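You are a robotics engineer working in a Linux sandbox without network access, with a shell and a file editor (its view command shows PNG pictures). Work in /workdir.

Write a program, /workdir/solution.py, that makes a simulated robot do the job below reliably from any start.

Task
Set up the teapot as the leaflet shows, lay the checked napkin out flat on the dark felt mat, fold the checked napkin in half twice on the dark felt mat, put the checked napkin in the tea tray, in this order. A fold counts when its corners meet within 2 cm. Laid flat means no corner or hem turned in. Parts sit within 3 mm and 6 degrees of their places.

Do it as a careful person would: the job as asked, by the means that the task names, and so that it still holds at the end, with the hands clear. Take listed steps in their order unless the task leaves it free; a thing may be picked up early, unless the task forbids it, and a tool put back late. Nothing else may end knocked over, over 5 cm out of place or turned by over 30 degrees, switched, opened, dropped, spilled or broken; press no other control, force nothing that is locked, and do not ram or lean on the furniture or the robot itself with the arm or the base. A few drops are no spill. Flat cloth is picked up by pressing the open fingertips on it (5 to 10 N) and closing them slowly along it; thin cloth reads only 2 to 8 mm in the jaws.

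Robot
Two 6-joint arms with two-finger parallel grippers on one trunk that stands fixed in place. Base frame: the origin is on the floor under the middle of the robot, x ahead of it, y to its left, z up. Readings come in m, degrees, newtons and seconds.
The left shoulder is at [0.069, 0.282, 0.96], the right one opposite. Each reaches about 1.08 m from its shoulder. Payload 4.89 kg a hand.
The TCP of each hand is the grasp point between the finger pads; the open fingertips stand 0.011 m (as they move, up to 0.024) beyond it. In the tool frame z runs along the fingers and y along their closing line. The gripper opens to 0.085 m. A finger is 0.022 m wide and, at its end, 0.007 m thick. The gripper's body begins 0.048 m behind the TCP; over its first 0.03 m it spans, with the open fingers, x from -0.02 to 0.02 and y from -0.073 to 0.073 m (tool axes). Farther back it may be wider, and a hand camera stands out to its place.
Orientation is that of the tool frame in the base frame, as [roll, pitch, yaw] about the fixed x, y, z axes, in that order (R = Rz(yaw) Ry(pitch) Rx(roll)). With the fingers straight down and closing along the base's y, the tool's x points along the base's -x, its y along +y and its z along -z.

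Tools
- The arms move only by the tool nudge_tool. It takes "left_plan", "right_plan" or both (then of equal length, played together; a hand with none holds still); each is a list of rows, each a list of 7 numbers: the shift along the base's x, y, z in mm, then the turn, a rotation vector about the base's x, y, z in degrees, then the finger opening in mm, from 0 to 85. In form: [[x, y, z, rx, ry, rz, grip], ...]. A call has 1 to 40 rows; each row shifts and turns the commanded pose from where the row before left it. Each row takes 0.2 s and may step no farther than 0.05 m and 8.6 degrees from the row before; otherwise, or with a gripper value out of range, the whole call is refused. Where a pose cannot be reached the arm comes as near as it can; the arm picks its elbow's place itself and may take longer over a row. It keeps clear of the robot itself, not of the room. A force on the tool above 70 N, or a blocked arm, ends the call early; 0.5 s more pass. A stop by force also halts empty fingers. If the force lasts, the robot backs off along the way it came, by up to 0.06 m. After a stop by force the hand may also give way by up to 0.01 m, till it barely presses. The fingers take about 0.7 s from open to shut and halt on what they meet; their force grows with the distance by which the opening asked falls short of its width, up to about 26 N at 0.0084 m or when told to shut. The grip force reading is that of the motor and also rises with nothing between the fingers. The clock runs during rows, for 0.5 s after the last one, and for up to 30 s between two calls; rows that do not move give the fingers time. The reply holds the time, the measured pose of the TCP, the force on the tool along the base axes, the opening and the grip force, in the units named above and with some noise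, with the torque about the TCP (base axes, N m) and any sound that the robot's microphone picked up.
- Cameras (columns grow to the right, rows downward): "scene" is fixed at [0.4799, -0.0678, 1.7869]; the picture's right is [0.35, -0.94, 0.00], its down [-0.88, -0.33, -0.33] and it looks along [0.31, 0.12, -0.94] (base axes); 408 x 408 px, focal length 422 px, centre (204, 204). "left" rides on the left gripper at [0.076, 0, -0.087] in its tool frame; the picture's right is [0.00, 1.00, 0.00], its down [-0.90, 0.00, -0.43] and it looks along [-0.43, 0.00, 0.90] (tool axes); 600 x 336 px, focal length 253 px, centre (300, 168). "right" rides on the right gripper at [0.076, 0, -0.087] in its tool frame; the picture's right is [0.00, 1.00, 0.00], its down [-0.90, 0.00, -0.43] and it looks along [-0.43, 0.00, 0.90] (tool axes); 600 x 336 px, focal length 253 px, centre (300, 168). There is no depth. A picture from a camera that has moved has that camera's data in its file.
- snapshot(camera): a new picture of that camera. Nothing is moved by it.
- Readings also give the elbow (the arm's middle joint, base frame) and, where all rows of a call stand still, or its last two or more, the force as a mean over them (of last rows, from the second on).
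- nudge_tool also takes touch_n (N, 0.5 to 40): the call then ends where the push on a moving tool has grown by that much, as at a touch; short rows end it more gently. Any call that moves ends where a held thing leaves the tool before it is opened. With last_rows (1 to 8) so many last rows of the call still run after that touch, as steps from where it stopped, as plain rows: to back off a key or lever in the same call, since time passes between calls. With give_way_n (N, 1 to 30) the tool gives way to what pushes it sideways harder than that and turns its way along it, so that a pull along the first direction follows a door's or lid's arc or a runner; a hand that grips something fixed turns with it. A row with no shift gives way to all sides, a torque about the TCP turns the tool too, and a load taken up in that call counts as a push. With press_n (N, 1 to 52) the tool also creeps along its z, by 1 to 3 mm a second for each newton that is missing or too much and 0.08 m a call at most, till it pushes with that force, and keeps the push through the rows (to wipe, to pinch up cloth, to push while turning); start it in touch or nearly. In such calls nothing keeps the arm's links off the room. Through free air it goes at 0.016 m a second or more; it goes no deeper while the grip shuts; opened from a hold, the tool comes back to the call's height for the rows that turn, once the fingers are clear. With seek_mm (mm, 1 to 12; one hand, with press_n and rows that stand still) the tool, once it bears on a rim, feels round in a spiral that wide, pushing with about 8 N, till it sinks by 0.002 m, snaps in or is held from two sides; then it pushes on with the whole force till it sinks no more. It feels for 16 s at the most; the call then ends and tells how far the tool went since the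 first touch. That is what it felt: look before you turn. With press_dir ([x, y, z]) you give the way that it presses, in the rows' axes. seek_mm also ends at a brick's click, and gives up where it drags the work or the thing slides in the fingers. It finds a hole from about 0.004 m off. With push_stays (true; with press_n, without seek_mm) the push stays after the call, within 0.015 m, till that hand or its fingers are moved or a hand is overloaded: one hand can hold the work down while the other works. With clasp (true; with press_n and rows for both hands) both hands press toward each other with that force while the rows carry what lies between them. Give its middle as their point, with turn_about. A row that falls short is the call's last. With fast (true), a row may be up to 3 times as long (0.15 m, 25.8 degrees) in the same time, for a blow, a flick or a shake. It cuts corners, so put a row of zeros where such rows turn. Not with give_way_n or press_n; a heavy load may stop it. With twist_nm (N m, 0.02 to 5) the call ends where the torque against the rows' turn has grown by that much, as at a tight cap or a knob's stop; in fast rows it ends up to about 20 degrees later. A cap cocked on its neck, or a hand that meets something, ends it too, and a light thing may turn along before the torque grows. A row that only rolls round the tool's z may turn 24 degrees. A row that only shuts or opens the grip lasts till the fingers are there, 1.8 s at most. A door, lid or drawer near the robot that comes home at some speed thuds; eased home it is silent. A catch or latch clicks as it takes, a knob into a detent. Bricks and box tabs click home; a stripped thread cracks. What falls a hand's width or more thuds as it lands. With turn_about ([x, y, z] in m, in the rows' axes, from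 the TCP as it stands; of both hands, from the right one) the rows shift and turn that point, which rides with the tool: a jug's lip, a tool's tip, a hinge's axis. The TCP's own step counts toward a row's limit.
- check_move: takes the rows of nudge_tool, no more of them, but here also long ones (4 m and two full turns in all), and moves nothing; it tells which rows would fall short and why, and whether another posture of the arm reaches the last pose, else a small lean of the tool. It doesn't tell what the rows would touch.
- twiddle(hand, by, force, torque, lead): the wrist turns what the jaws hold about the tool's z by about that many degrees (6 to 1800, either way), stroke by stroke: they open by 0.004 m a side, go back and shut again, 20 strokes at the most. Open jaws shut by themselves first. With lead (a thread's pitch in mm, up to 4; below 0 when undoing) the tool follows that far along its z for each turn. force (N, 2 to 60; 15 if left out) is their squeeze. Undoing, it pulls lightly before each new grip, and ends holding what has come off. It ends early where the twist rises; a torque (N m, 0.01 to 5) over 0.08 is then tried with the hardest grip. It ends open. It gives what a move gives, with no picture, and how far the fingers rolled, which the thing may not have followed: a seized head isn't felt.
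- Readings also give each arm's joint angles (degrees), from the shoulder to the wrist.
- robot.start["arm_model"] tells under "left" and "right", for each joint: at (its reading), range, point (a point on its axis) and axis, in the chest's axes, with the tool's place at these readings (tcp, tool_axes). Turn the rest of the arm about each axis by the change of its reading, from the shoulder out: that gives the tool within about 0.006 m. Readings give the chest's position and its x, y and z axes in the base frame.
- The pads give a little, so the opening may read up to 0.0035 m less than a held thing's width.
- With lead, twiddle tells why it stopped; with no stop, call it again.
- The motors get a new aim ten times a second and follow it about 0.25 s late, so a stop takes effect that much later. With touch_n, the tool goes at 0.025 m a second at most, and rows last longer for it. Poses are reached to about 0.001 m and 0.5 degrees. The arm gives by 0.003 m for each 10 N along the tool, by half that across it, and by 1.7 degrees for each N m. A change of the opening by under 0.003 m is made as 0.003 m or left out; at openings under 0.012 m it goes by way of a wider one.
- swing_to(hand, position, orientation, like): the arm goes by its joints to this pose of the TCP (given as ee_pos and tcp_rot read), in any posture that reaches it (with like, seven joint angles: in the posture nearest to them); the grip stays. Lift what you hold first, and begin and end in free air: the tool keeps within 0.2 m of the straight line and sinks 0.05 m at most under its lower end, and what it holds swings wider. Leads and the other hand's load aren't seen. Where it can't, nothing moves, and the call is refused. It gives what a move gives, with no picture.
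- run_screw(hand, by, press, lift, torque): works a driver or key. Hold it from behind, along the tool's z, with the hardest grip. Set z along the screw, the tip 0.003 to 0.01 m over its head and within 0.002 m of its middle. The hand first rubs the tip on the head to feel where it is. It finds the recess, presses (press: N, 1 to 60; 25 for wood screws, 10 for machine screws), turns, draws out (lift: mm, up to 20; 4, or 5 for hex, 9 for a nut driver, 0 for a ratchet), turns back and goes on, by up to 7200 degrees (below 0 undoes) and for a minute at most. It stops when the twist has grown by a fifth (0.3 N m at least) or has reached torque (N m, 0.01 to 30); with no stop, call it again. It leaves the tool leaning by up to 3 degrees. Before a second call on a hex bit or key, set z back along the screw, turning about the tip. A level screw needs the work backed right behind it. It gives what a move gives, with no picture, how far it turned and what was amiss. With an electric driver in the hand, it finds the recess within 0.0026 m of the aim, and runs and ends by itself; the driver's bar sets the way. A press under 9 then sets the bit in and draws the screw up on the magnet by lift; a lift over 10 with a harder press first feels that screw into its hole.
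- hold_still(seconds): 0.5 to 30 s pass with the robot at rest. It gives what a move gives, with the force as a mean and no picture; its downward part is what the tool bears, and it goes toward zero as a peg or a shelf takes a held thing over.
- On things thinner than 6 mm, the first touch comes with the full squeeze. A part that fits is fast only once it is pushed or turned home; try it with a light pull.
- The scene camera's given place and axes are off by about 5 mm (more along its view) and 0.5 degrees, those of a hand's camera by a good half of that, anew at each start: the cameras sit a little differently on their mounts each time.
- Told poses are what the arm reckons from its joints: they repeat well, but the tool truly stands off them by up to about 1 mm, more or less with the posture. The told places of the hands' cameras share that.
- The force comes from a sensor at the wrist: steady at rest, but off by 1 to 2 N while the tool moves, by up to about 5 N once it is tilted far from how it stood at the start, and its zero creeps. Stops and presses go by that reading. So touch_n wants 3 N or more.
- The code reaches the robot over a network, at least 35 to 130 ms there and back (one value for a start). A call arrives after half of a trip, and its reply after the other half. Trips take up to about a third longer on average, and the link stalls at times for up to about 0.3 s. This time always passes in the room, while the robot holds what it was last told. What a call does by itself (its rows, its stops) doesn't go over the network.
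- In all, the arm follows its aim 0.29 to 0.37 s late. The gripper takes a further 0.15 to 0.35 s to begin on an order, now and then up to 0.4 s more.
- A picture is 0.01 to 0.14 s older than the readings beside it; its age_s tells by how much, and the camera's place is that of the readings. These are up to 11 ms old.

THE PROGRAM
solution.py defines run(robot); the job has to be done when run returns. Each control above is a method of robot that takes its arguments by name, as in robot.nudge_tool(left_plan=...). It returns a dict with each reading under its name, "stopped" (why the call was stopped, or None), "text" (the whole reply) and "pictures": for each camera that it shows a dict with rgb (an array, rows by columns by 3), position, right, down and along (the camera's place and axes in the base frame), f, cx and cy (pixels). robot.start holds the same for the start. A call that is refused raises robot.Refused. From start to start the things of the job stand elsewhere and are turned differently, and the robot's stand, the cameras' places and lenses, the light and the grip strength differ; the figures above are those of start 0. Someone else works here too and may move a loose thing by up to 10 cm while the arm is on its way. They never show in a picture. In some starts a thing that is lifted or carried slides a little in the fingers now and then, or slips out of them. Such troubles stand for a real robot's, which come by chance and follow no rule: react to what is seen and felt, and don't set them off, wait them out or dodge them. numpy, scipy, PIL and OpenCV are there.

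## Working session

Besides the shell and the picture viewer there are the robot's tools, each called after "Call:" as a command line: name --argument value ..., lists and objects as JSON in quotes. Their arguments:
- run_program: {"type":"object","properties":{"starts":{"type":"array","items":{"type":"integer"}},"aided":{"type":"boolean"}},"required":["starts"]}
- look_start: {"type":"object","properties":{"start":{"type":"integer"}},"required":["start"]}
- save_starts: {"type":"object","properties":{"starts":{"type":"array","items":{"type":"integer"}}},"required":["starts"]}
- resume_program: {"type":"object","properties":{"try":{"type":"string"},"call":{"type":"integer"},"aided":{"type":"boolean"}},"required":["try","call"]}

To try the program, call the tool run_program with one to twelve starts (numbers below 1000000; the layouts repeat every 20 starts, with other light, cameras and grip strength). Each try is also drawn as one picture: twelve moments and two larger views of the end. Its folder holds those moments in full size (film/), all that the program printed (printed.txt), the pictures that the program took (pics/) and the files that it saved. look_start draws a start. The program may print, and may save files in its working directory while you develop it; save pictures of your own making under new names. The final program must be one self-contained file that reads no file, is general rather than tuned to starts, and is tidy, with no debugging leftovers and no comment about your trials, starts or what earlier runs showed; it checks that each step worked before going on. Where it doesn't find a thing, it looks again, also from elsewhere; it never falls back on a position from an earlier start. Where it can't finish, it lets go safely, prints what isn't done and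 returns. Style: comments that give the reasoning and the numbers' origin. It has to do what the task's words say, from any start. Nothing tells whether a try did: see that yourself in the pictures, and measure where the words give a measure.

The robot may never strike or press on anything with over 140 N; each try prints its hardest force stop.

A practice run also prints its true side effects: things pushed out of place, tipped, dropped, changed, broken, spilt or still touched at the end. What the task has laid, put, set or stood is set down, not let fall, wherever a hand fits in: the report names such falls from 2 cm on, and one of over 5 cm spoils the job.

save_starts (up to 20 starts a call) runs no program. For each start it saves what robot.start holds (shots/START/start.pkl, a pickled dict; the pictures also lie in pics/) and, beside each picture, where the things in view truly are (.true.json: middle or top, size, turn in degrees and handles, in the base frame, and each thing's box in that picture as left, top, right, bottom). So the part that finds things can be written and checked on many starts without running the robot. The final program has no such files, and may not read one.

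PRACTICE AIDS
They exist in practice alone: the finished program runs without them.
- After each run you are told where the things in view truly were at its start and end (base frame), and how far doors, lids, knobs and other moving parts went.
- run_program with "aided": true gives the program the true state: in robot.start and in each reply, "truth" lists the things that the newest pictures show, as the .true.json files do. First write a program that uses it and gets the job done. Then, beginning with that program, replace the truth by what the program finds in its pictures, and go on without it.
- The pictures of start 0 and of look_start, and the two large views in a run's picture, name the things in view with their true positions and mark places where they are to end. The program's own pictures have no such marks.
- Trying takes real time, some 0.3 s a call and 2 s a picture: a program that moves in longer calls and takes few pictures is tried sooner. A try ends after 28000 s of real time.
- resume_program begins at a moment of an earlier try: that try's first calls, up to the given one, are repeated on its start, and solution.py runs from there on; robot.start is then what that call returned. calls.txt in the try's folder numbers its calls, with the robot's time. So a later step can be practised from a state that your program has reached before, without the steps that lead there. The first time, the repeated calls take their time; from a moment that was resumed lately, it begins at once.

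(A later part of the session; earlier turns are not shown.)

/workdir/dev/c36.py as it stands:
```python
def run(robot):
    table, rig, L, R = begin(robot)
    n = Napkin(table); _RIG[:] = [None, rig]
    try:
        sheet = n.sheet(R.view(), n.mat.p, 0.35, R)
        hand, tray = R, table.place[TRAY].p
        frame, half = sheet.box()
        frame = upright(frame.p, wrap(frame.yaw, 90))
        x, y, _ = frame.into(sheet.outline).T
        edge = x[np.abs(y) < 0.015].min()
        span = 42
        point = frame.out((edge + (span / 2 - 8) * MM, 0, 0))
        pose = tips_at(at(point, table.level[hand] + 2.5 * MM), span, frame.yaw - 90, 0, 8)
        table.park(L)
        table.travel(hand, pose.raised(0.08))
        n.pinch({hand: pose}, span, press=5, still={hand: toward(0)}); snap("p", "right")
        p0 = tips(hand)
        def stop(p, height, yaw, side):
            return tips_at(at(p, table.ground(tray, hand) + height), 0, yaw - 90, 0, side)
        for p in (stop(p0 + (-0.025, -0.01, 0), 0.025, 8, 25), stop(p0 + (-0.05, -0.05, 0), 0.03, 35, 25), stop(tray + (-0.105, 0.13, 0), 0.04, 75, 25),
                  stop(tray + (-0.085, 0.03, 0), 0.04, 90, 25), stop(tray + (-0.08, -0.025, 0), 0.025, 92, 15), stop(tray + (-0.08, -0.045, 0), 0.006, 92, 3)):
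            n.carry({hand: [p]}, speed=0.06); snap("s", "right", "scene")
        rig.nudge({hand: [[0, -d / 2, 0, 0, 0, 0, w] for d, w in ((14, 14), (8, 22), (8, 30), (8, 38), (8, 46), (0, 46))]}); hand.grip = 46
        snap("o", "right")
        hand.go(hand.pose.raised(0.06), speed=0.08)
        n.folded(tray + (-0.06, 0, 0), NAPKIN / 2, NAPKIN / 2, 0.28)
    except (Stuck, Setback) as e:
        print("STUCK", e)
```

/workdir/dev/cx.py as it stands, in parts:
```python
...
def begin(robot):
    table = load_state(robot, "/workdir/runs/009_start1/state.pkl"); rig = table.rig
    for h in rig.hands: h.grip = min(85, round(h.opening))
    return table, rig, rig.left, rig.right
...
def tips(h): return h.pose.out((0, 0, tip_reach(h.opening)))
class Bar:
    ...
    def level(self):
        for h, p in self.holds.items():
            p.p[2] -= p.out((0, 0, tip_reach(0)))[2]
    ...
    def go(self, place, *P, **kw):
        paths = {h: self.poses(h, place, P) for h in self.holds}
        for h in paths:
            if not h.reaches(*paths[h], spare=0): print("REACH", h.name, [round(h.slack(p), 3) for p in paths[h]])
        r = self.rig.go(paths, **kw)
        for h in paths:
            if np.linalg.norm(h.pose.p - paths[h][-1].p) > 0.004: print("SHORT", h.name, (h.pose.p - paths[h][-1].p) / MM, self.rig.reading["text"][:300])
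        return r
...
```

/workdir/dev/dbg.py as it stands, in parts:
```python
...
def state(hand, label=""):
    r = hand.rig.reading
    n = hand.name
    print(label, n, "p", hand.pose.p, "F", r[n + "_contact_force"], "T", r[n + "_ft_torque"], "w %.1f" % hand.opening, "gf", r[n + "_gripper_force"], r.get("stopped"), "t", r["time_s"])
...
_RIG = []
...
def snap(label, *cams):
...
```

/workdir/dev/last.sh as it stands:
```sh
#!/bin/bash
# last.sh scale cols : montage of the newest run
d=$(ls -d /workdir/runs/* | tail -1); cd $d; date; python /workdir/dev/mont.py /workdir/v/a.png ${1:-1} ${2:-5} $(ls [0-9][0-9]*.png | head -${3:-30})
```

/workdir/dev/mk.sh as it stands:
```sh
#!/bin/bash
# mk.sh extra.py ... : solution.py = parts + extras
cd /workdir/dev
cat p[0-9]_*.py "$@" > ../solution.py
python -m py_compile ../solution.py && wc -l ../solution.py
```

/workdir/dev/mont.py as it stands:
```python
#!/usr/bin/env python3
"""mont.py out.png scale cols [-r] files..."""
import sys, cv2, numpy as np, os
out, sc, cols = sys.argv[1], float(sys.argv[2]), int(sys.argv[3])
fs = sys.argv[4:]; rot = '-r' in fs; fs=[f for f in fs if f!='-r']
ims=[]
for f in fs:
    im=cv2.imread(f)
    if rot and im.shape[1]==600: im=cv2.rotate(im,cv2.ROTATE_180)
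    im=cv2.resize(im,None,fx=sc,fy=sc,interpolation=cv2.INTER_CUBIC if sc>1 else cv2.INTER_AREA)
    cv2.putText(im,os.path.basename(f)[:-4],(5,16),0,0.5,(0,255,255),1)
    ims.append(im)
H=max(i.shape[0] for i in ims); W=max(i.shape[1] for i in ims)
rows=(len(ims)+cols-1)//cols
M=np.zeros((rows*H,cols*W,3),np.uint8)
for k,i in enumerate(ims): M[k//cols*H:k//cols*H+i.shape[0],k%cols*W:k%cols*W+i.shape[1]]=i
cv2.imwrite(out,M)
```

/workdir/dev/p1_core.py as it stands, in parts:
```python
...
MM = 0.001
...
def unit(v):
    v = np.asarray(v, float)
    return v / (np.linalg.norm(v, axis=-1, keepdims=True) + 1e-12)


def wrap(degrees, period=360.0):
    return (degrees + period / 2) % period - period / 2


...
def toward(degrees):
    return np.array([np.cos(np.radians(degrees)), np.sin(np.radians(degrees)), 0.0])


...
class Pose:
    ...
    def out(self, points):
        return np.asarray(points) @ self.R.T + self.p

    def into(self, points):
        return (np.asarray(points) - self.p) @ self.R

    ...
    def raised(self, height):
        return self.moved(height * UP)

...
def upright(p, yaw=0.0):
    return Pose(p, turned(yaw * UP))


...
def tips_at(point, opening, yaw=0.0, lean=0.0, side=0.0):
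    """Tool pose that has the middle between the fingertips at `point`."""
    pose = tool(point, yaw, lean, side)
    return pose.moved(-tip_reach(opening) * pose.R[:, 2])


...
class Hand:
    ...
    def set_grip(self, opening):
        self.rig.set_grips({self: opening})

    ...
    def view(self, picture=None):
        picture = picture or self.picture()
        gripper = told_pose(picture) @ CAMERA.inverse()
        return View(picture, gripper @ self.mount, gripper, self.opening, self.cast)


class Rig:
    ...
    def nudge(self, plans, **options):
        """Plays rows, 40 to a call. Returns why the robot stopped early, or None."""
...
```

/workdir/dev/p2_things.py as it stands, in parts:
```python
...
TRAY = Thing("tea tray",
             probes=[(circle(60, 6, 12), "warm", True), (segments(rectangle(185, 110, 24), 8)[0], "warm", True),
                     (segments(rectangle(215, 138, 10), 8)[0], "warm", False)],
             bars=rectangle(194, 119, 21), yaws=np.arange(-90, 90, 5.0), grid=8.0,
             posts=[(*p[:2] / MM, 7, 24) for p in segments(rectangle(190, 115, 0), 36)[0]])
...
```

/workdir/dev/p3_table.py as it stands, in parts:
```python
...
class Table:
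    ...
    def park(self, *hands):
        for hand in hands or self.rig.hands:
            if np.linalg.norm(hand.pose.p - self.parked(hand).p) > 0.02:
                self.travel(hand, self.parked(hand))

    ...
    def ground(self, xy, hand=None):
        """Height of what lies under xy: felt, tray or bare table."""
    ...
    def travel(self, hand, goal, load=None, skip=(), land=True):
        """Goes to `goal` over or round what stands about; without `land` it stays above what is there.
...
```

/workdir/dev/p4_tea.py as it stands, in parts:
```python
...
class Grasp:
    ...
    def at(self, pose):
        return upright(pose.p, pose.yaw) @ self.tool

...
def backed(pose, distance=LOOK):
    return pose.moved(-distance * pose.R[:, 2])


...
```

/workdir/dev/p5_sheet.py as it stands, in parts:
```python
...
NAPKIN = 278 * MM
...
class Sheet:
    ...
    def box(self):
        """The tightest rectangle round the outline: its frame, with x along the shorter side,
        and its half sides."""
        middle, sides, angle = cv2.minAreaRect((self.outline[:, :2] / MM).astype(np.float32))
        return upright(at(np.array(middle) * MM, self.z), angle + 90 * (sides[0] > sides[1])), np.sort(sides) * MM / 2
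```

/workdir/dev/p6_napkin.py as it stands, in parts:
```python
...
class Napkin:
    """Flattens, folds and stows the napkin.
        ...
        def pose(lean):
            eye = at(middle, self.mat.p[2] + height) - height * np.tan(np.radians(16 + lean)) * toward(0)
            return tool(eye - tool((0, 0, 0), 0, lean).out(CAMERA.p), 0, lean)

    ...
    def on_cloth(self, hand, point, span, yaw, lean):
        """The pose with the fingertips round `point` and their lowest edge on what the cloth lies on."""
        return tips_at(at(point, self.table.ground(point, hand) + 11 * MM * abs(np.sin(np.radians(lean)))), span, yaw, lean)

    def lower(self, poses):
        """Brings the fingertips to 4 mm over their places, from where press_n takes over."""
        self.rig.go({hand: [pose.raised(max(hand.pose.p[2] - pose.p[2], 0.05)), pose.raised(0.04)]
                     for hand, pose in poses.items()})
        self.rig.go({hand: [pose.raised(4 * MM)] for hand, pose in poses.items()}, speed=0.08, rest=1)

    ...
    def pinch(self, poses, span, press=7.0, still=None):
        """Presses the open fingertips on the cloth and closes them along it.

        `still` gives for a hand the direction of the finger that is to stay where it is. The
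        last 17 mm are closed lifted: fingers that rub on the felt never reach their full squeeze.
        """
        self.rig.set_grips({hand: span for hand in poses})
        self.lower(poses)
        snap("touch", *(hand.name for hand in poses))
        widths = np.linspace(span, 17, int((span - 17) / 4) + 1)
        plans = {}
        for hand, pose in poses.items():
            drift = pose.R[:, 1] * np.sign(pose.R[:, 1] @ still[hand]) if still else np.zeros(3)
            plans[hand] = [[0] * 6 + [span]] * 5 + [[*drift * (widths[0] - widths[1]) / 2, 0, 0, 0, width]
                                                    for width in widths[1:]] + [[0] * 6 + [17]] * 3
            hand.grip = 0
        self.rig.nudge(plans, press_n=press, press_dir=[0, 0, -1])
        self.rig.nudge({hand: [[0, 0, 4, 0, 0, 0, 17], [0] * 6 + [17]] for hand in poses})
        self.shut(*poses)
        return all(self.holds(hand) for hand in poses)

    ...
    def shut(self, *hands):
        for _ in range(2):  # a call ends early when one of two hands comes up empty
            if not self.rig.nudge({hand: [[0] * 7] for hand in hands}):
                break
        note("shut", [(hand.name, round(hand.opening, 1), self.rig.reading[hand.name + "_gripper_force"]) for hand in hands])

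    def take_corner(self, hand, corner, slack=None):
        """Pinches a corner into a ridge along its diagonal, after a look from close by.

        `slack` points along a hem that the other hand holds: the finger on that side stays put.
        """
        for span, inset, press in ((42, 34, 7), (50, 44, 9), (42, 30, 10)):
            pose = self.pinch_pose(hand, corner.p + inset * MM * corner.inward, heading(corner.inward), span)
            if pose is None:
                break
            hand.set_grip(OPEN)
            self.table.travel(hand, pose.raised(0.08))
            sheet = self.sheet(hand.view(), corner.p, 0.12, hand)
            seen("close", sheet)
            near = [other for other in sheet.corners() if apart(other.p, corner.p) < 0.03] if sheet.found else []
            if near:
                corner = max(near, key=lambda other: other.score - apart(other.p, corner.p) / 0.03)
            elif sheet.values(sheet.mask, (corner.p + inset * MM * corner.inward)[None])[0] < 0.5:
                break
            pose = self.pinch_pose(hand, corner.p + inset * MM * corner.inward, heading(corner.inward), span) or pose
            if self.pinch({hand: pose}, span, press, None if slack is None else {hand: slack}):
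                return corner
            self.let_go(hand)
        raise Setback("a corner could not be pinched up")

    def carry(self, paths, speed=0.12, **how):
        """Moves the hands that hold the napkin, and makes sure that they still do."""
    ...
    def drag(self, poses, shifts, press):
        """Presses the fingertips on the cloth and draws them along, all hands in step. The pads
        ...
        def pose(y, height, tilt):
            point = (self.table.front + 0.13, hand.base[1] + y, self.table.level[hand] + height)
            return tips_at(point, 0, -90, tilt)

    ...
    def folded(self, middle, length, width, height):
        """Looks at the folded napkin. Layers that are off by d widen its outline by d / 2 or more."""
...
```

View /workdir/v/a.png

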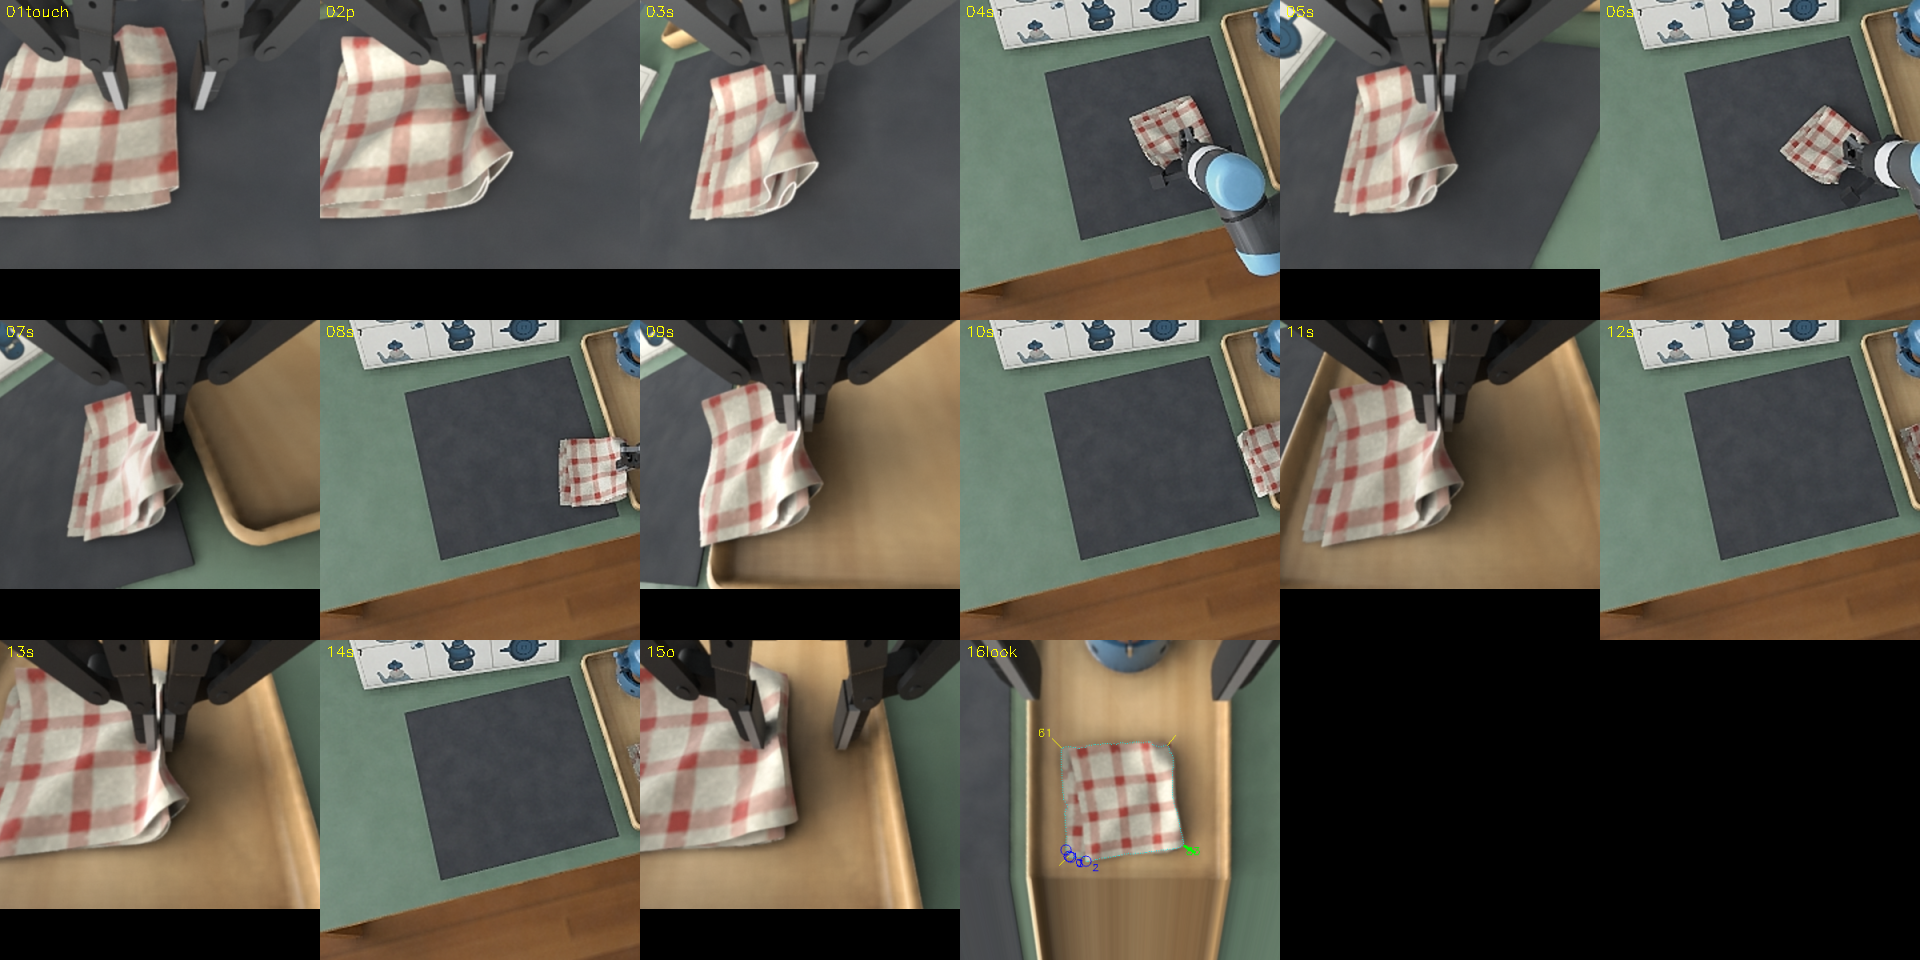

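```bash
cd /workdir/dev; python - <<'EOF'
import re
s=open('p6_napkin.py').read()
s=s.replace("drift = pose.R[:, 1] * np.sign(pose.R[:, 1] @ still[hand]) if still else np.zeros(3)",
"drift = unit(at(pose.R[:, 1], 0)) * np.sign(pose.R[:, 1] @ still[hand]) * np.linalg.norm(still[hand]) if still else np.zeros(3)")
s=s.replace("None if slack is None else {hand: slack}","None if slack is None else {hand: unit(slack)}")
open('p6_napkin.py','w').write(s)
s=open('c36.py').read()
s=s.replace("still={hand: toward(0)}","still={hand: 2.1 * toward(0)}")
s=s.replace('snap("s", "right", "scene")','snap("s", "right")')
open('c36.py','w').write(s)
EOF
./mk.sh dbg.py cx.py c36.py
```

```text
2031 ../solution.py
```

Call:
resume_program --try "049_start1" --call 335 --aided true

```text
start 1: the program ran to its end; ended at 635 s after 29 calls; force stops 0; side effects: none; picture: runs/053_start1/film.png
truly, at the start (base frame, m): tealight glass middle [0.716, -0.19, 0.749], turned 104.0 degrees; tealight middle [0.701, -0.1, 0.751], turned 128.0 degrees; warmer cross middle [0.724, 0.044, 0.75], turned -48.0 degrees; teapot middle [0.907, 0.044, 0.781], turned 112.0 degrees; tea infuser middle [0.791, -0.19, 0.773], turned -86.0 degrees; teapot lid middle [0.853, -0.113, 0.759], turned 176.0 degrees; checked napkin middle [0.797, 0.299, 0.758], its own corners [[0.742, 0.395, 0.757], [0.775, 0.283, 0.741], [0.828, 0.185, 0.741], [0.843, 0.395, 0.741]], 33% lying open; dark felt mat top [0.828, -0.03, 0.743], turned 180.0 degrees; tea tray top [0.843, -0.36, 0.746], turned 180.0 degrees; tea tray middle [0.843, -0.36, 0.752], turned -90.0 degrees
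truly, at the end (base frame, m): tealight glass middle [0.97, -0.36, 0.758], turned 75.0 degrees; tealight middle [0.97, -0.36, 0.764], turned 105.0 degrees; warmer cross middle [0.97, -0.361, 0.789], turned -90.0 degrees; teapot middle [0.97, -0.358, 0.834], turned -90.0 degrees; tea infuser middle [0.971, -0.359, 0.852], turned -100.0 degrees; teapot lid middle [0.972, -0.359, 0.891], turned 159.0 degrees; checked napkin middle [0.756, -0.352, 0.749], its own corners [[0.689, -0.284, 0.747], [0.697, -0.282, 0.748], [0.68, -0.313, 0.754], [0.688, -0.286, 0.747]], 27% lying open; dark felt mat top [0.828, -0.03, 0.743], turned 180.0 degrees; tea tray top [0.843, -0.36, 0.746], turned 180.0 degrees; tea tray middle [0.843, -0.36, 0.752], turned -90.0 degrees; tea warmer middle [0.971, -0.36, 0.768], turned -90.0 degrees
01touch t 605.5 open 0.27 K [[906, -7, 744], [906, -14, 745], [901, -14, 748], [896, -9, 744]] tips [[420, 450, 986], [773, -75, 748]] w [15.7, 42.0]
shut [('right', 2.8, 5.4)]
02p t 615.9 open 0.25 K [[918, -4, 744], [920, -11, 745], [902, -9, 752], [908, -6, 744]] tips [[420, 450, 986], [800, -77, 750]] w [15.7, 2.8]
03s t 617.7 open 0.25 K [[884, -2, 745], [886, -9, 745], [858, -2, 746], [880, -3, 744]] tips [[420, 450, 986], [775, -87, 769]] w [15.7, 2.8]
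04s t 619.7 open 0.25 K [[814, -7, 745], [819, -13, 745], [788, -16, 745], [811, -10, 744]] tips [[420, 450, 986], [751, -127, 774]] w [15.7, 2.8]
05s t 622.5 open 0.24 K [[707, -100, 745], [715, -101, 745], [691, -124, 744], [707, -104, 744]] tips [[420, 450, 986], [737, -228, 784]] w [15.7, 2.8]
06s t 625.3 open 0.25 K [[687, -216, 746], [697, -215, 746], [679, -236, 769], [687, -217, 746]] tips [[420, 450, 986], [756, -328, 784]] w [15.7, 2.8]
07s t 627.2 open 0.25 K [[689, -267, 747], [698, -265, 748], [681, -297, 752], [689, -269, 747]] tips [[420, 450, 986], [762, -382, 770]] w [15.7, 2.8]
08s t 628.8 open 0.25 K [[689, -283, 747], [697, -281, 748], [680, -312, 753], [689, -285, 747]] tips [[420, 450, 986], [762, -402, 752]] w [15.7, 2.8]
09o t 630.8 open 0.27 K [[689, -284, 747], [697, -282, 748], [680, -313, 754], [688, -286, 747]] tips [[420, 450, 986], [762, -425, 752]] w [15.7, 46.5]
10look t 634.8 open 0.27 top 0.766 K [[689, -284, 747], [697, -282, 748], [680, -313, 754], [688, -286, 747]] near 29.0 all 36.0
folded? [0.1484 0.1487] 0.252 92.749 [ 0.7539 -0.3526  0.7465]
```

```bash
/workdir/dev/last.sh 0.9 5 36
```

```text
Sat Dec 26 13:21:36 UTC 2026
```

View /workdir/v/a.png

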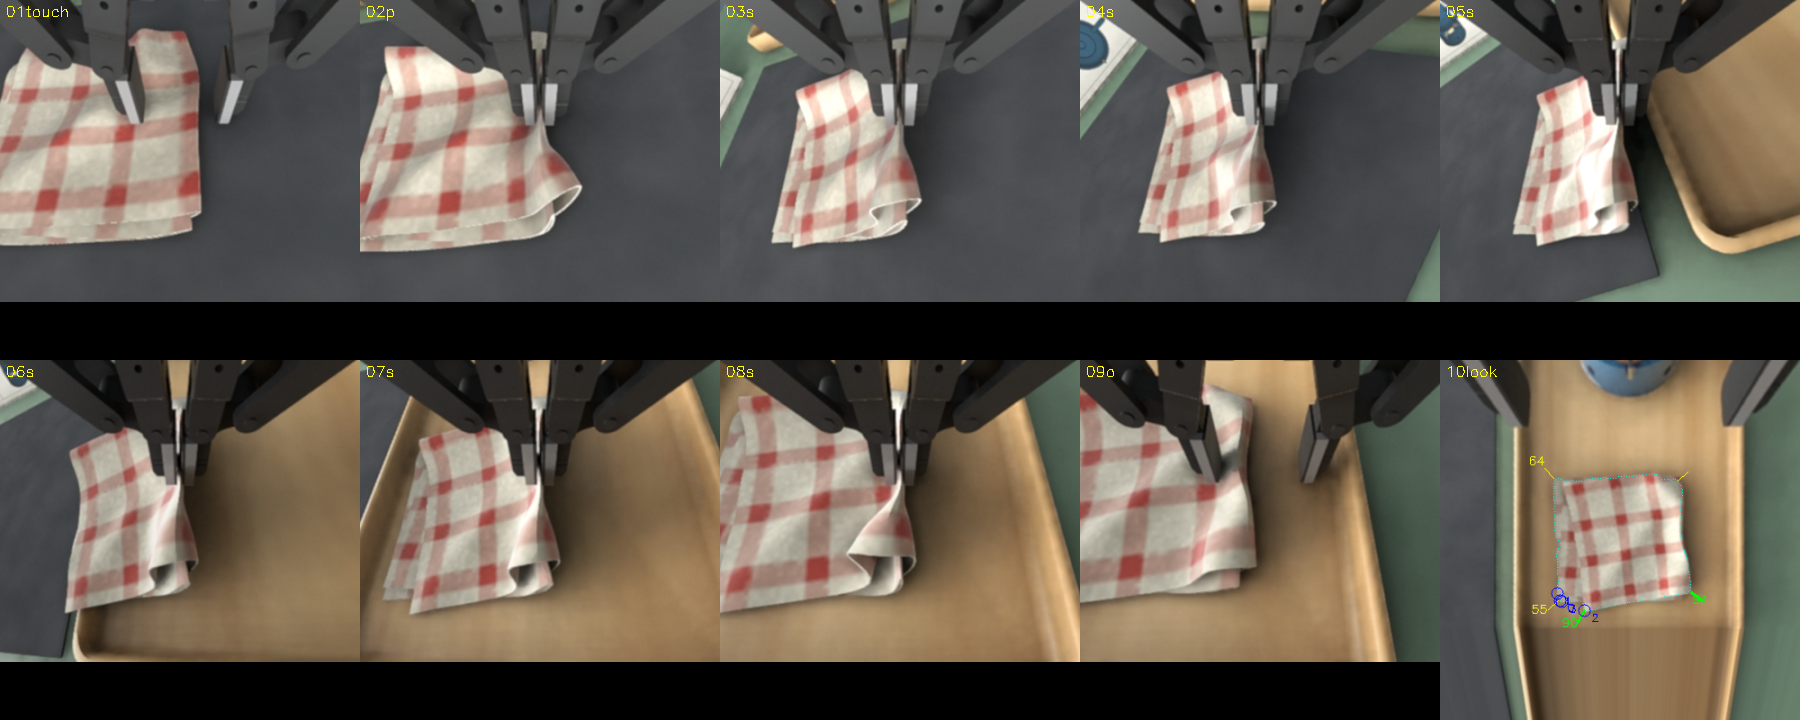

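```bash
cd /workdir/dev; cat > c37.py <<'EOF'
def run(robot):
    table, rig, L, R = begin(robot)
    n = Napkin(table); _RIG[:] = [None, rig]
    try:
        hand, tray = R, table.place[TRAY].p
        sheet = n.sheet(R.view(), tray, 0.35, R)
        frame, half = sheet.box()
        pose = n.on_cloth(hand, frame.p + (-0.01, -0.01, 0), 70, -90, 0).raised(3 * MM)
        hand.set_grip(70)
        table.travel(hand, pose.raised(0.05))
        n.drag({hand: pose}, {hand: 0.025 * toward(90)}, 3)
        n.folded(tray + (-0.06, 0, 0), NAPKIN / 2, NAPKIN / 2, 0.28)
    except (Stuck, Setback) as e:
        print("STUCK", e)
EOF
./mk.sh dbg.py cx.py c37.py; tail -2 ../runs/053_start1/calls.txt
```

```text
2017 ../solution.py
363 634.8 s nudge_tool
364 634.8 s snapshot
```

Call:
resume_program --try "053_start1" --call 364 --aided true

```text
start 1: the program ran to its end; ended at 653 s after 12 calls; force stops 0; side effects: none; picture: runs/054_start1/film.png
truly, at the start (base frame, m): tealight glass middle [0.716, -0.19, 0.749], turned 104.0 degrees; tealight middle [0.701, -0.1, 0.751], turned 128.0 degrees; warmer cross middle [0.724, 0.044, 0.75], turned -48.0 degrees; teapot middle [0.907, 0.044, 0.781], turned 112.0 degrees; tea infuser middle [0.791, -0.19, 0.773], turned -86.0 degrees; teapot lid middle [0.853, -0.113, 0.759], turned 176.0 degrees; checked napkin middle [0.797, 0.299, 0.758], its own corners [[0.742, 0.395, 0.757], [0.775, 0.283, 0.741], [0.828, 0.185, 0.741], [0.843, 0.395, 0.741]], 33% lying open; dark felt mat top [0.828, -0.03, 0.743], turned 180.0 degrees; tea tray top [0.843, -0.36, 0.746], turned 180.0 degrees; tea tray middle [0.843, -0.36, 0.752], turned -90.0 degrees
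truly, at the end (base frame, m): tealight glass middle [0.97, -0.36, 0.758], turned 74.0 degrees; tealight middle [0.969, -0.36, 0.764], turned 105.0 degrees; warmer cross middle [0.97, -0.361, 0.789], turned -90.0 degrees; teapot middle [0.97, -0.358, 0.834], turned -90.0 degrees; tea infuser middle [0.971, -0.359, 0.852], turned -100.0 degrees; teapot lid middle [0.972, -0.359, 0.891], turned 159.0 degrees; checked napkin middle [0.756, -0.328, 0.749], its own corners [[0.69, -0.259, 0.747], [0.699, -0.257, 0.748], [0.681, -0.287, 0.753], [0.69, -0.261, 0.747]], 27% lying open; dark felt mat top [0.828, -0.03, 0.743], turned 180.0 degrees; tea tray top [0.843, -0.36, 0.746], turned 180.0 degrees; tea tray middle [0.843, -0.36, 0.752], turned -90.0 degrees; tea warmer middle [0.971, -0.36, 0.768], turned -90.0 degrees
01drag t 646.8 open 0.27 K [[690, -259, 747], [698, -257, 748], [680, -287, 752], [690, -261, 747]] tips [[420, 450, 986], [744, -337, 750]] w [16.0, 70.8]
02look t 652.7 open 0.27 top 0.766 K [[690, -259, 747], [699, -257, 748], [681, -287, 753], [690, -261, 747]] near 28.0 all 35.0
folded? [0.1472 0.149 ] 0.251 91.674 [ 0.7547 -0.3275  0.7465]
```

```bash
/workdir/dev/last.sh 1.2 5 36
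```

```text
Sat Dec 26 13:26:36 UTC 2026
```

View /workdir/v/a.png

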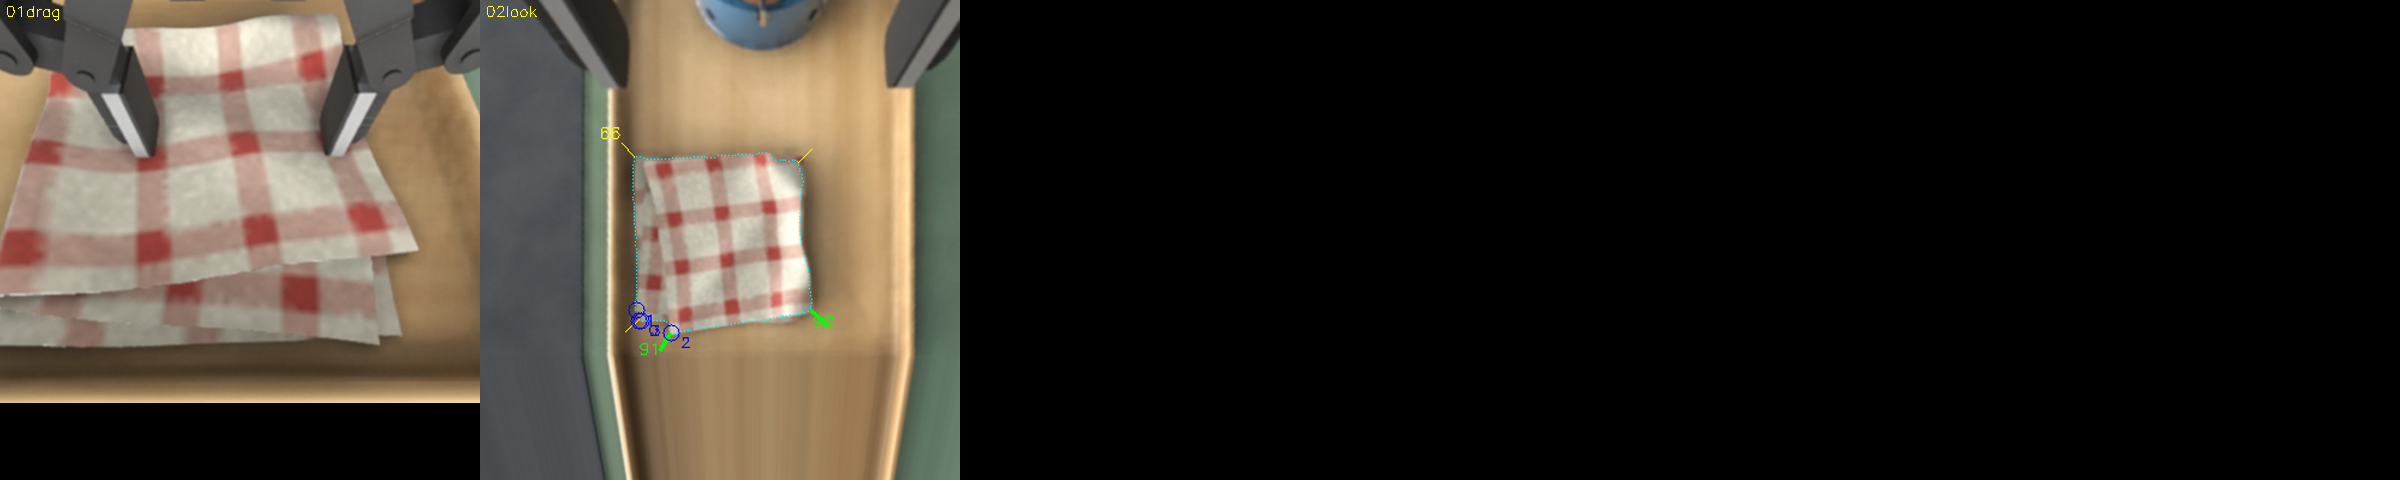

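```bash
cd /workdir/dev; cat > c36.py <<'EOF'
def run(robot):
    table, rig, L, R = begin(robot)
    n = Napkin(table); _RIG[:] = [None, rig]
    try:
        sheet = n.sheet(R.view(), n.mat.p, 0.35, R)
        hand, tray = R, table.place[TRAY].p
        frame, half = sheet.box()
        frame = upright(frame.p, wrap(frame.yaw, 90))
        x, y, _ = frame.into(sheet.outline).T
        aside = 0.02
        edge = x[np.abs(y - aside) < 0.015].min()
        span = 37
        point = frame.out((edge + (span / 2 - 8) * MM, aside, 0))
        pose = tips_at(at(point, table.level[hand] + 2.5 * MM), span, frame.yaw - 90, 0, 6)
        table.park(L)
        table.travel(hand, pose.raised(0.08))
        hand.set_grip(span)
        n.lower({hand: pose})
        d = frame.R[:, 0]
        rig.nudge({hand: [[0] * 6 + [span]] * 5 + [[*2 * d, 0, 0, 0, w] for w in range(span - 4, 12, -4)] + [[0] * 6 + [13]] * 2}, press_n=4, press_dir=[0, 0, -1])
        snap("p", "right"); state(hand)
        rig.nudge({hand: [[*2 * d, 0, 0, 0, 13], [*3 * d, 0, 0, 0, 0], [0] * 7, [0] * 7]}); hand.grip = 0
        snap("p", "right"); state(hand)
        rig.nudge({hand: [[0, 0, 2, 0, 0, 0, 0], [0] * 7]}); n.shut(hand)
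        snap("p", "right"); state(hand)
        p0 = tips(hand)
        def stop(p, height, yaw, side):
            return tips_at(at(p, table.ground(tray, hand) + height), 0, yaw - 90, 0, side)
        for p in (stop(p0 + (-0.012, 0, 0), 0.009, 0, 50), stop(p0 + (-0.03, -0.01, 0), 0.015, 8, 50), stop(p0 + (-0.055, -0.06, 0), 0.02, 35, 50), stop(tray + (-0.105, 0.15, 0), 0.04, 75, 50),
                  stop(tray + (-0.09, 0.03, 0), 0.035, 90, 45), stop(tray + (-0.085, -0.025, 0), 0.025, 92, 45), stop(tray + (-0.085, -0.045, 0), 0.009, 92, 40)):
            n.carry({hand: [p]}, speed=0.06); snap("s", "right")
        hand.grip = 16
        rig.go({hand: [hand.pose.raised(5 * MM)]}, rest=4)
        snap("o", "right")
        rig.go({hand: [backed(hand.pose, 0.04)]}, speed=0.05)
        hand.go(hand.pose.raised(0.06), speed=0.08)
        n.folded(tray + (-0.06, 0, 0), NAPKIN / 2, NAPKIN / 2, 0.28)
    except (Stuck, Setback) as e:
        print("STUCK", e)
EOF
./mk.sh dbg.py cx.py c36.py
```

```text
2042 ../solution.py
```

Call:
resume_program --try "049_start1" --call 335 --aided true

```text
start 1: the program ran to its end; ended at 639 s after 34 calls; force stops 0; side effects: none; picture: runs/055_start1/film.png
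truly, at the start (base frame, m): tealight glass middle [0.716, -0.19, 0.749], turned 104.0 degrees; tealight middle [0.701, -0.1, 0.751], turned 128.0 degrees; warmer cross middle [0.724, 0.044, 0.75], turned -48.0 degrees; teapot middle [0.907, 0.044, 0.781], turned 112.0 degrees; tea infuser middle [0.791, -0.19, 0.773], turned -86.0 degrees; teapot lid middle [0.853, -0.113, 0.759], turned 176.0 degrees; checked napkin middle [0.797, 0.299, 0.758], its own corners [[0.742, 0.395, 0.757], [0.775, 0.283, 0.741], [0.828, 0.185, 0.741], [0.843, 0.395, 0.741]], 33% lying open; dark felt mat top [0.828, -0.03, 0.743], turned 180.0 degrees; tea tray top [0.843, -0.36, 0.746], turned 180.0 degrees; tea tray middle [0.843, -0.36, 0.752], turned -90.0 degrees
truly, at the end (base frame, m): tealight glass middle [0.97, -0.36, 0.758], turned 75.0 degrees; tealight middle [0.97, -0.36, 0.764], turned 105.0 degrees; warmer cross middle [0.97, -0.361, 0.789], turned -90.0 degrees; teapot middle [0.97, -0.358, 0.834], turned -90.0 degrees; tea infuser middle [0.971, -0.359, 0.852], turned -100.0 degrees; teapot lid middle [0.972, -0.359, 0.891], turned 159.0 degrees; checked napkin middle [0.765, -0.338, 0.749], its own corners [[0.697, -0.268, 0.747], [0.702, -0.267, 0.747], [0.696, -0.285, 0.752], [0.695, -0.286, 0.747]], 28% lying open; dark felt mat top [0.828, -0.03, 0.743], turned 180.0 degrees; tea tray top [0.843, -0.36, 0.746], turned 180.0 degrees; tea tray middle [0.843, -0.36, 0.752], turned -90.0 degrees; tea warmer middle [0.971, -0.36, 0.768], turned -90.0 degrees
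01p t 609.9 open 0.26 K [[912, -11, 744], [914, -18, 744], [905, -15, 746], [897, -9, 744]] tips [[420, 450, 986], [785, -56, 745]] w [15.7, 12.9]
 right p [ 0.7825 -0.0558  0.7694] F [-0.3, 0.3, 1.3] T [-0.01, 0.0, 0.02] w 12.9 gf 0.8 None t 609.9
02p t 612.1 open 0.25 K [[917, -13, 744], [919, -20, 744], [912, -17, 747], [899, -9, 744]] tips [[420, 450, 986], [789, -56, 745]] w [15.7, 2.0]
 right p [ 0.7868 -0.0558  0.7694] F [1.1, -0.1, 1.7] T [0.04, 0.02, 0.03] w 2.0 gf 2.0 None t 612.1
shut [('right', 2.0, 2.4)]
03p t 614.2 open 0.25 K [[917, -13, 744], [919, -20, 744], [912, -17, 747], [899, -9, 744]] tips [[420, 450, 986], [790, -56, 747]] w [15.7, 2.0]
 right p [ 0.7876 -0.0559  0.7708] F [0.4, 0.0, 0.3] T [0.02, 0.08, 0.02] w 2.0 gf 2.4 None t 614.2
04s t 616.6 open 0.27 K [[916, -12, 744], [916, -19, 744], [900, -12, 749], [899, -9, 744]] tips [[420, 450, 986], [778, -56, 754]] w [15.7, 2.0]
05s t 618.0 open 0.27 K [[889, -3, 744], [891, -10, 744], [873, -5, 748], [872, -2, 744]] tips [[420, 450, 986], [760, -66, 760]] w [15.7, 2.0]
06s t 620.2 open 0.27 K [[822, -3, 744], [826, -8, 744], [808, -11, 748], [806, -10, 744]] tips [[420, 450, 986], [735, -116, 764]] w [15.7, 2.0]
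07s t 623.0 open 0.26 K [[727, -72, 744], [734, -73, 744], [722, -87, 746], [719, -88, 744]] tips [[420, 450, 986], [737, -207, 785]] w [15.7, 2.0]
08s t 626.1 open 0.26 K [[698, -198, 744], [703, -197, 744], [696, -212, 758], [695, -216, 748]] tips [[420, 450, 986], [752, -327, 779]] w [15.7, 2.0]
09s t 628.1 open 0.27 K [[696, -253, 747], [701, -251, 747], [696, -270, 751], [694, -271, 747]] tips [[420, 450, 986], [757, -383, 769]] w [15.7, 2.0]
10s t 629.5 open 0.27 K [[697, -268, 747], [702, -267, 747], [696, -286, 752], [695, -286, 747]] tips [[420, 450, 986], [757, -402, 753]] w [15.7, 2.0]
11o t 631.3 open 0.27 K [[697, -268, 747], [702, -267, 747], [696, -285, 752], [695, -286, 747]] tips [[420, 450, 986], [757, -402, 759]] w [15.7, 16.0]
12look t 638.5 open 0.28 top 0.767 K [[697, -268, 747], [702, -267, 747], [696, -285, 752], [695, -286, 747]] near 5.0 all 20.0
folded? [0.1454 0.1554] 0.264 1.298 [ 0.7683 -0.3418  0.7465]
```

```bash
/workdir/dev/last.sh 1 5 36
```

```text
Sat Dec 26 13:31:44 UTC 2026
```

View /workdir/v/a.png

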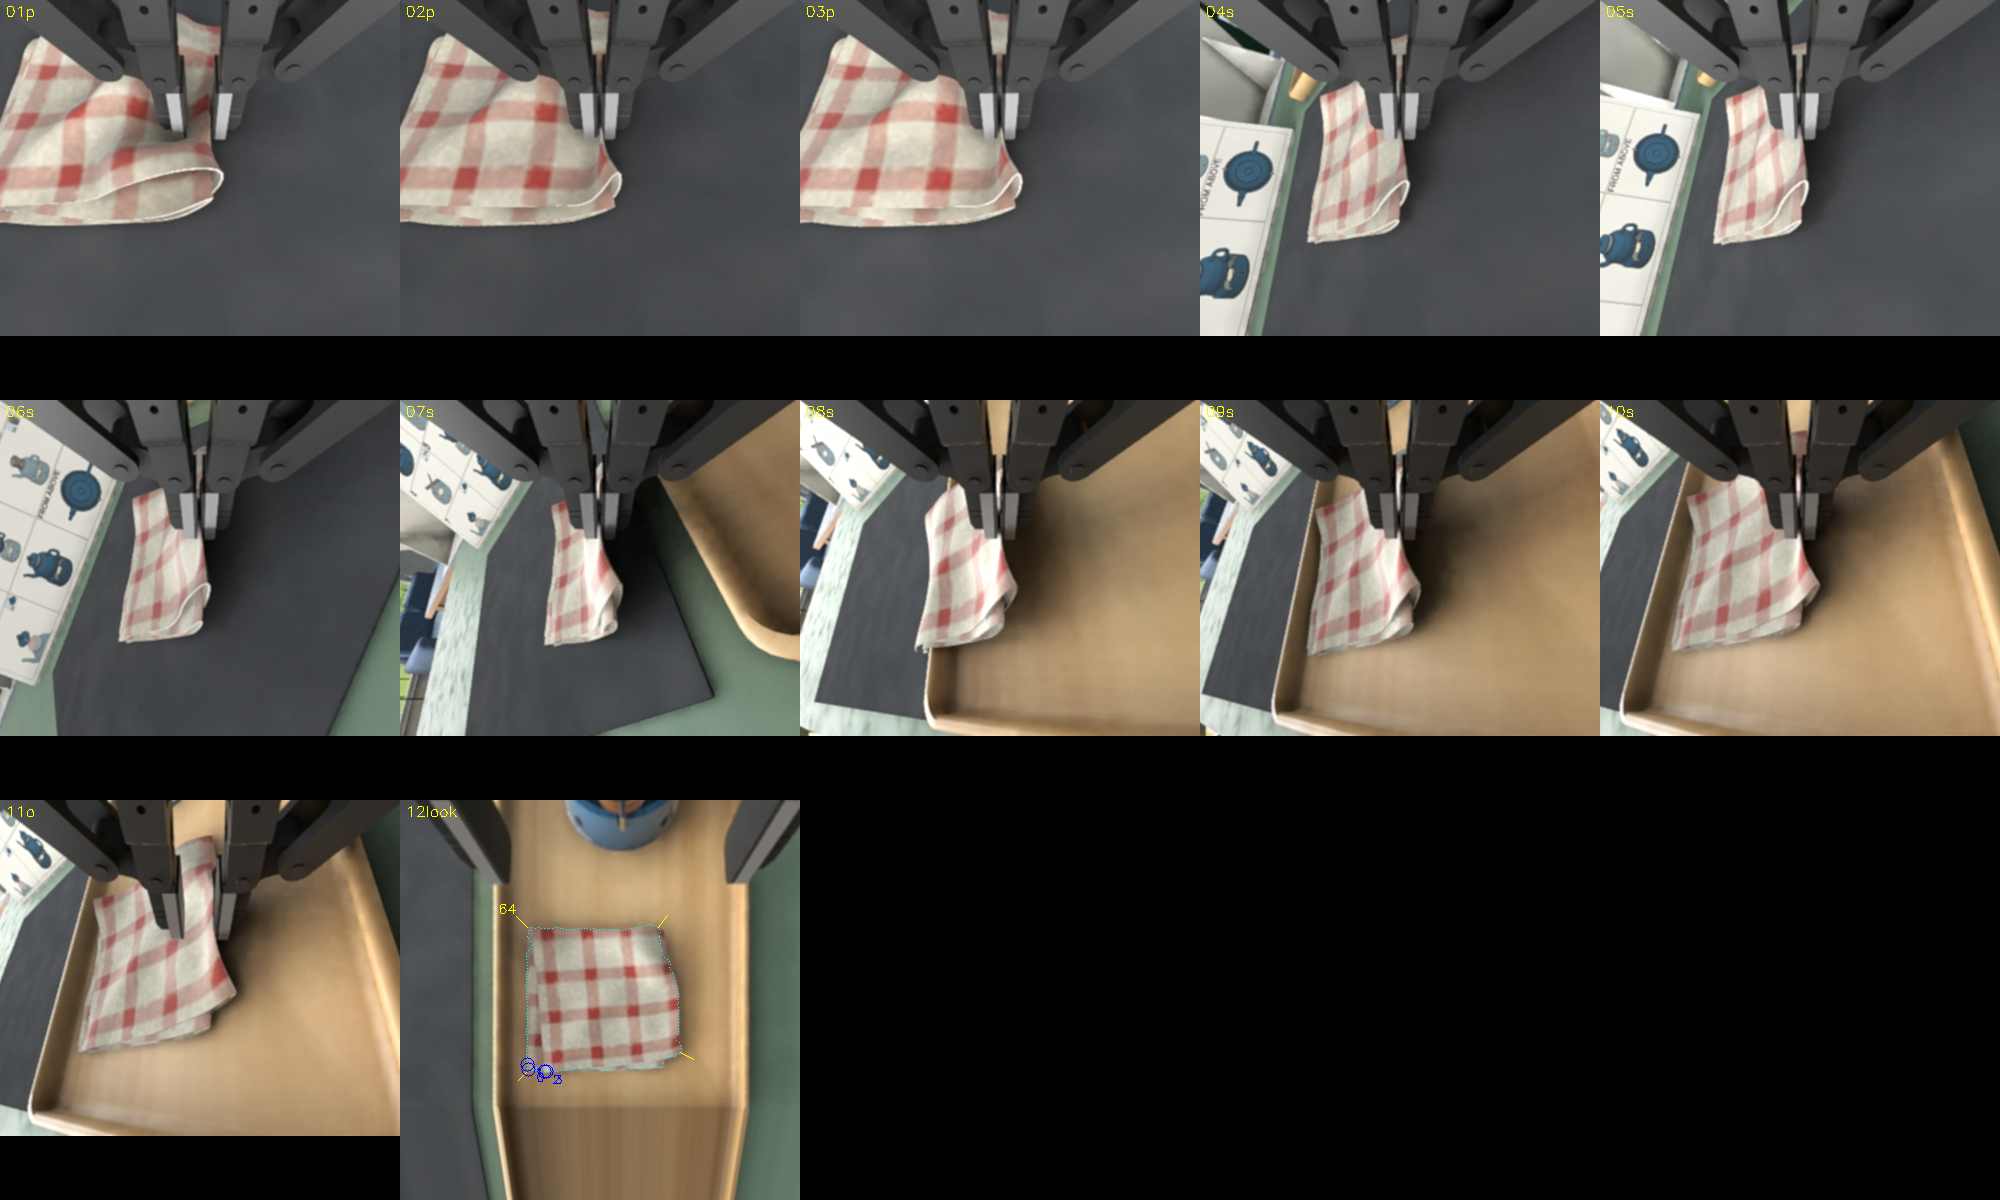

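```bash
cd /workdir/dev; python - <<'EOF'
s=open('c36.py').read()
s=s.replace("span = 37","span = 61").replace("frame.yaw - 90, 0, 6)","frame.yaw - 90, 0, 2)").replace("aside = 0.02","aside = 0.01")
s=s.replace("""rig.nudge({hand: [[0] * 6 + [span]] * 5 + [[*2 * d, 0, 0, 0, w] for w in range(span - 4, 12, -4)] + [[0] * 6 + [13]] * 2}, press_n=4, press_dir=[0, 0, -1])
        snap("p", "right"); state(hand)""",
"""rig.nudge({hand: [[0] * 6 + [span]] * 6 + [[0] * 6 + [span - 4]] + [[*2 * d, 0, 0, 0, w] for w in range(span - 8, 36, -4)] + [[*2 * d, 0, 0, 0, 37]] + [[0] * 6 + [37]] * 2}, press_n=7, press_dir=[0, 0, -1])
        snap("p", "right"); state(hand)
        rig.nudge({hand: [[0] * 6 + [37]] * 3 + [[0] * 6 + [33]] + [[*2 * d, 0, 0, 0, w] for w in range(29, 12, -4)] + [[*2 * d, 0, 0, 0, 13]] + [[0] * 6 + [13]] * 2}, press_n=7, press_dir=[0, 0, -1])
        snap("p", "right"); state(hand)""")
s=s.replace("[[*2 * d, 0, 0, 0, 13], [*3 * d, 0, 0, 0, 0], [0] * 7, [0] * 7]","[[0] * 7, [*3 * d, 0, 0, 0, 0], [0] * 7, [0] * 7]")
s=s.replace("-0.025, 0), 0.025, 92, 45), stop(tray + (-0.085, -0.045, 0)","-0.015, 0), 0.025, 92, 45), stop(tray + (-0.085, -0.035, 0)")
open('c36.py','w').write(s)
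EOF
./mk.sh dbg.py cx.py c36.py
```

```text
2044 ../solution.py
```

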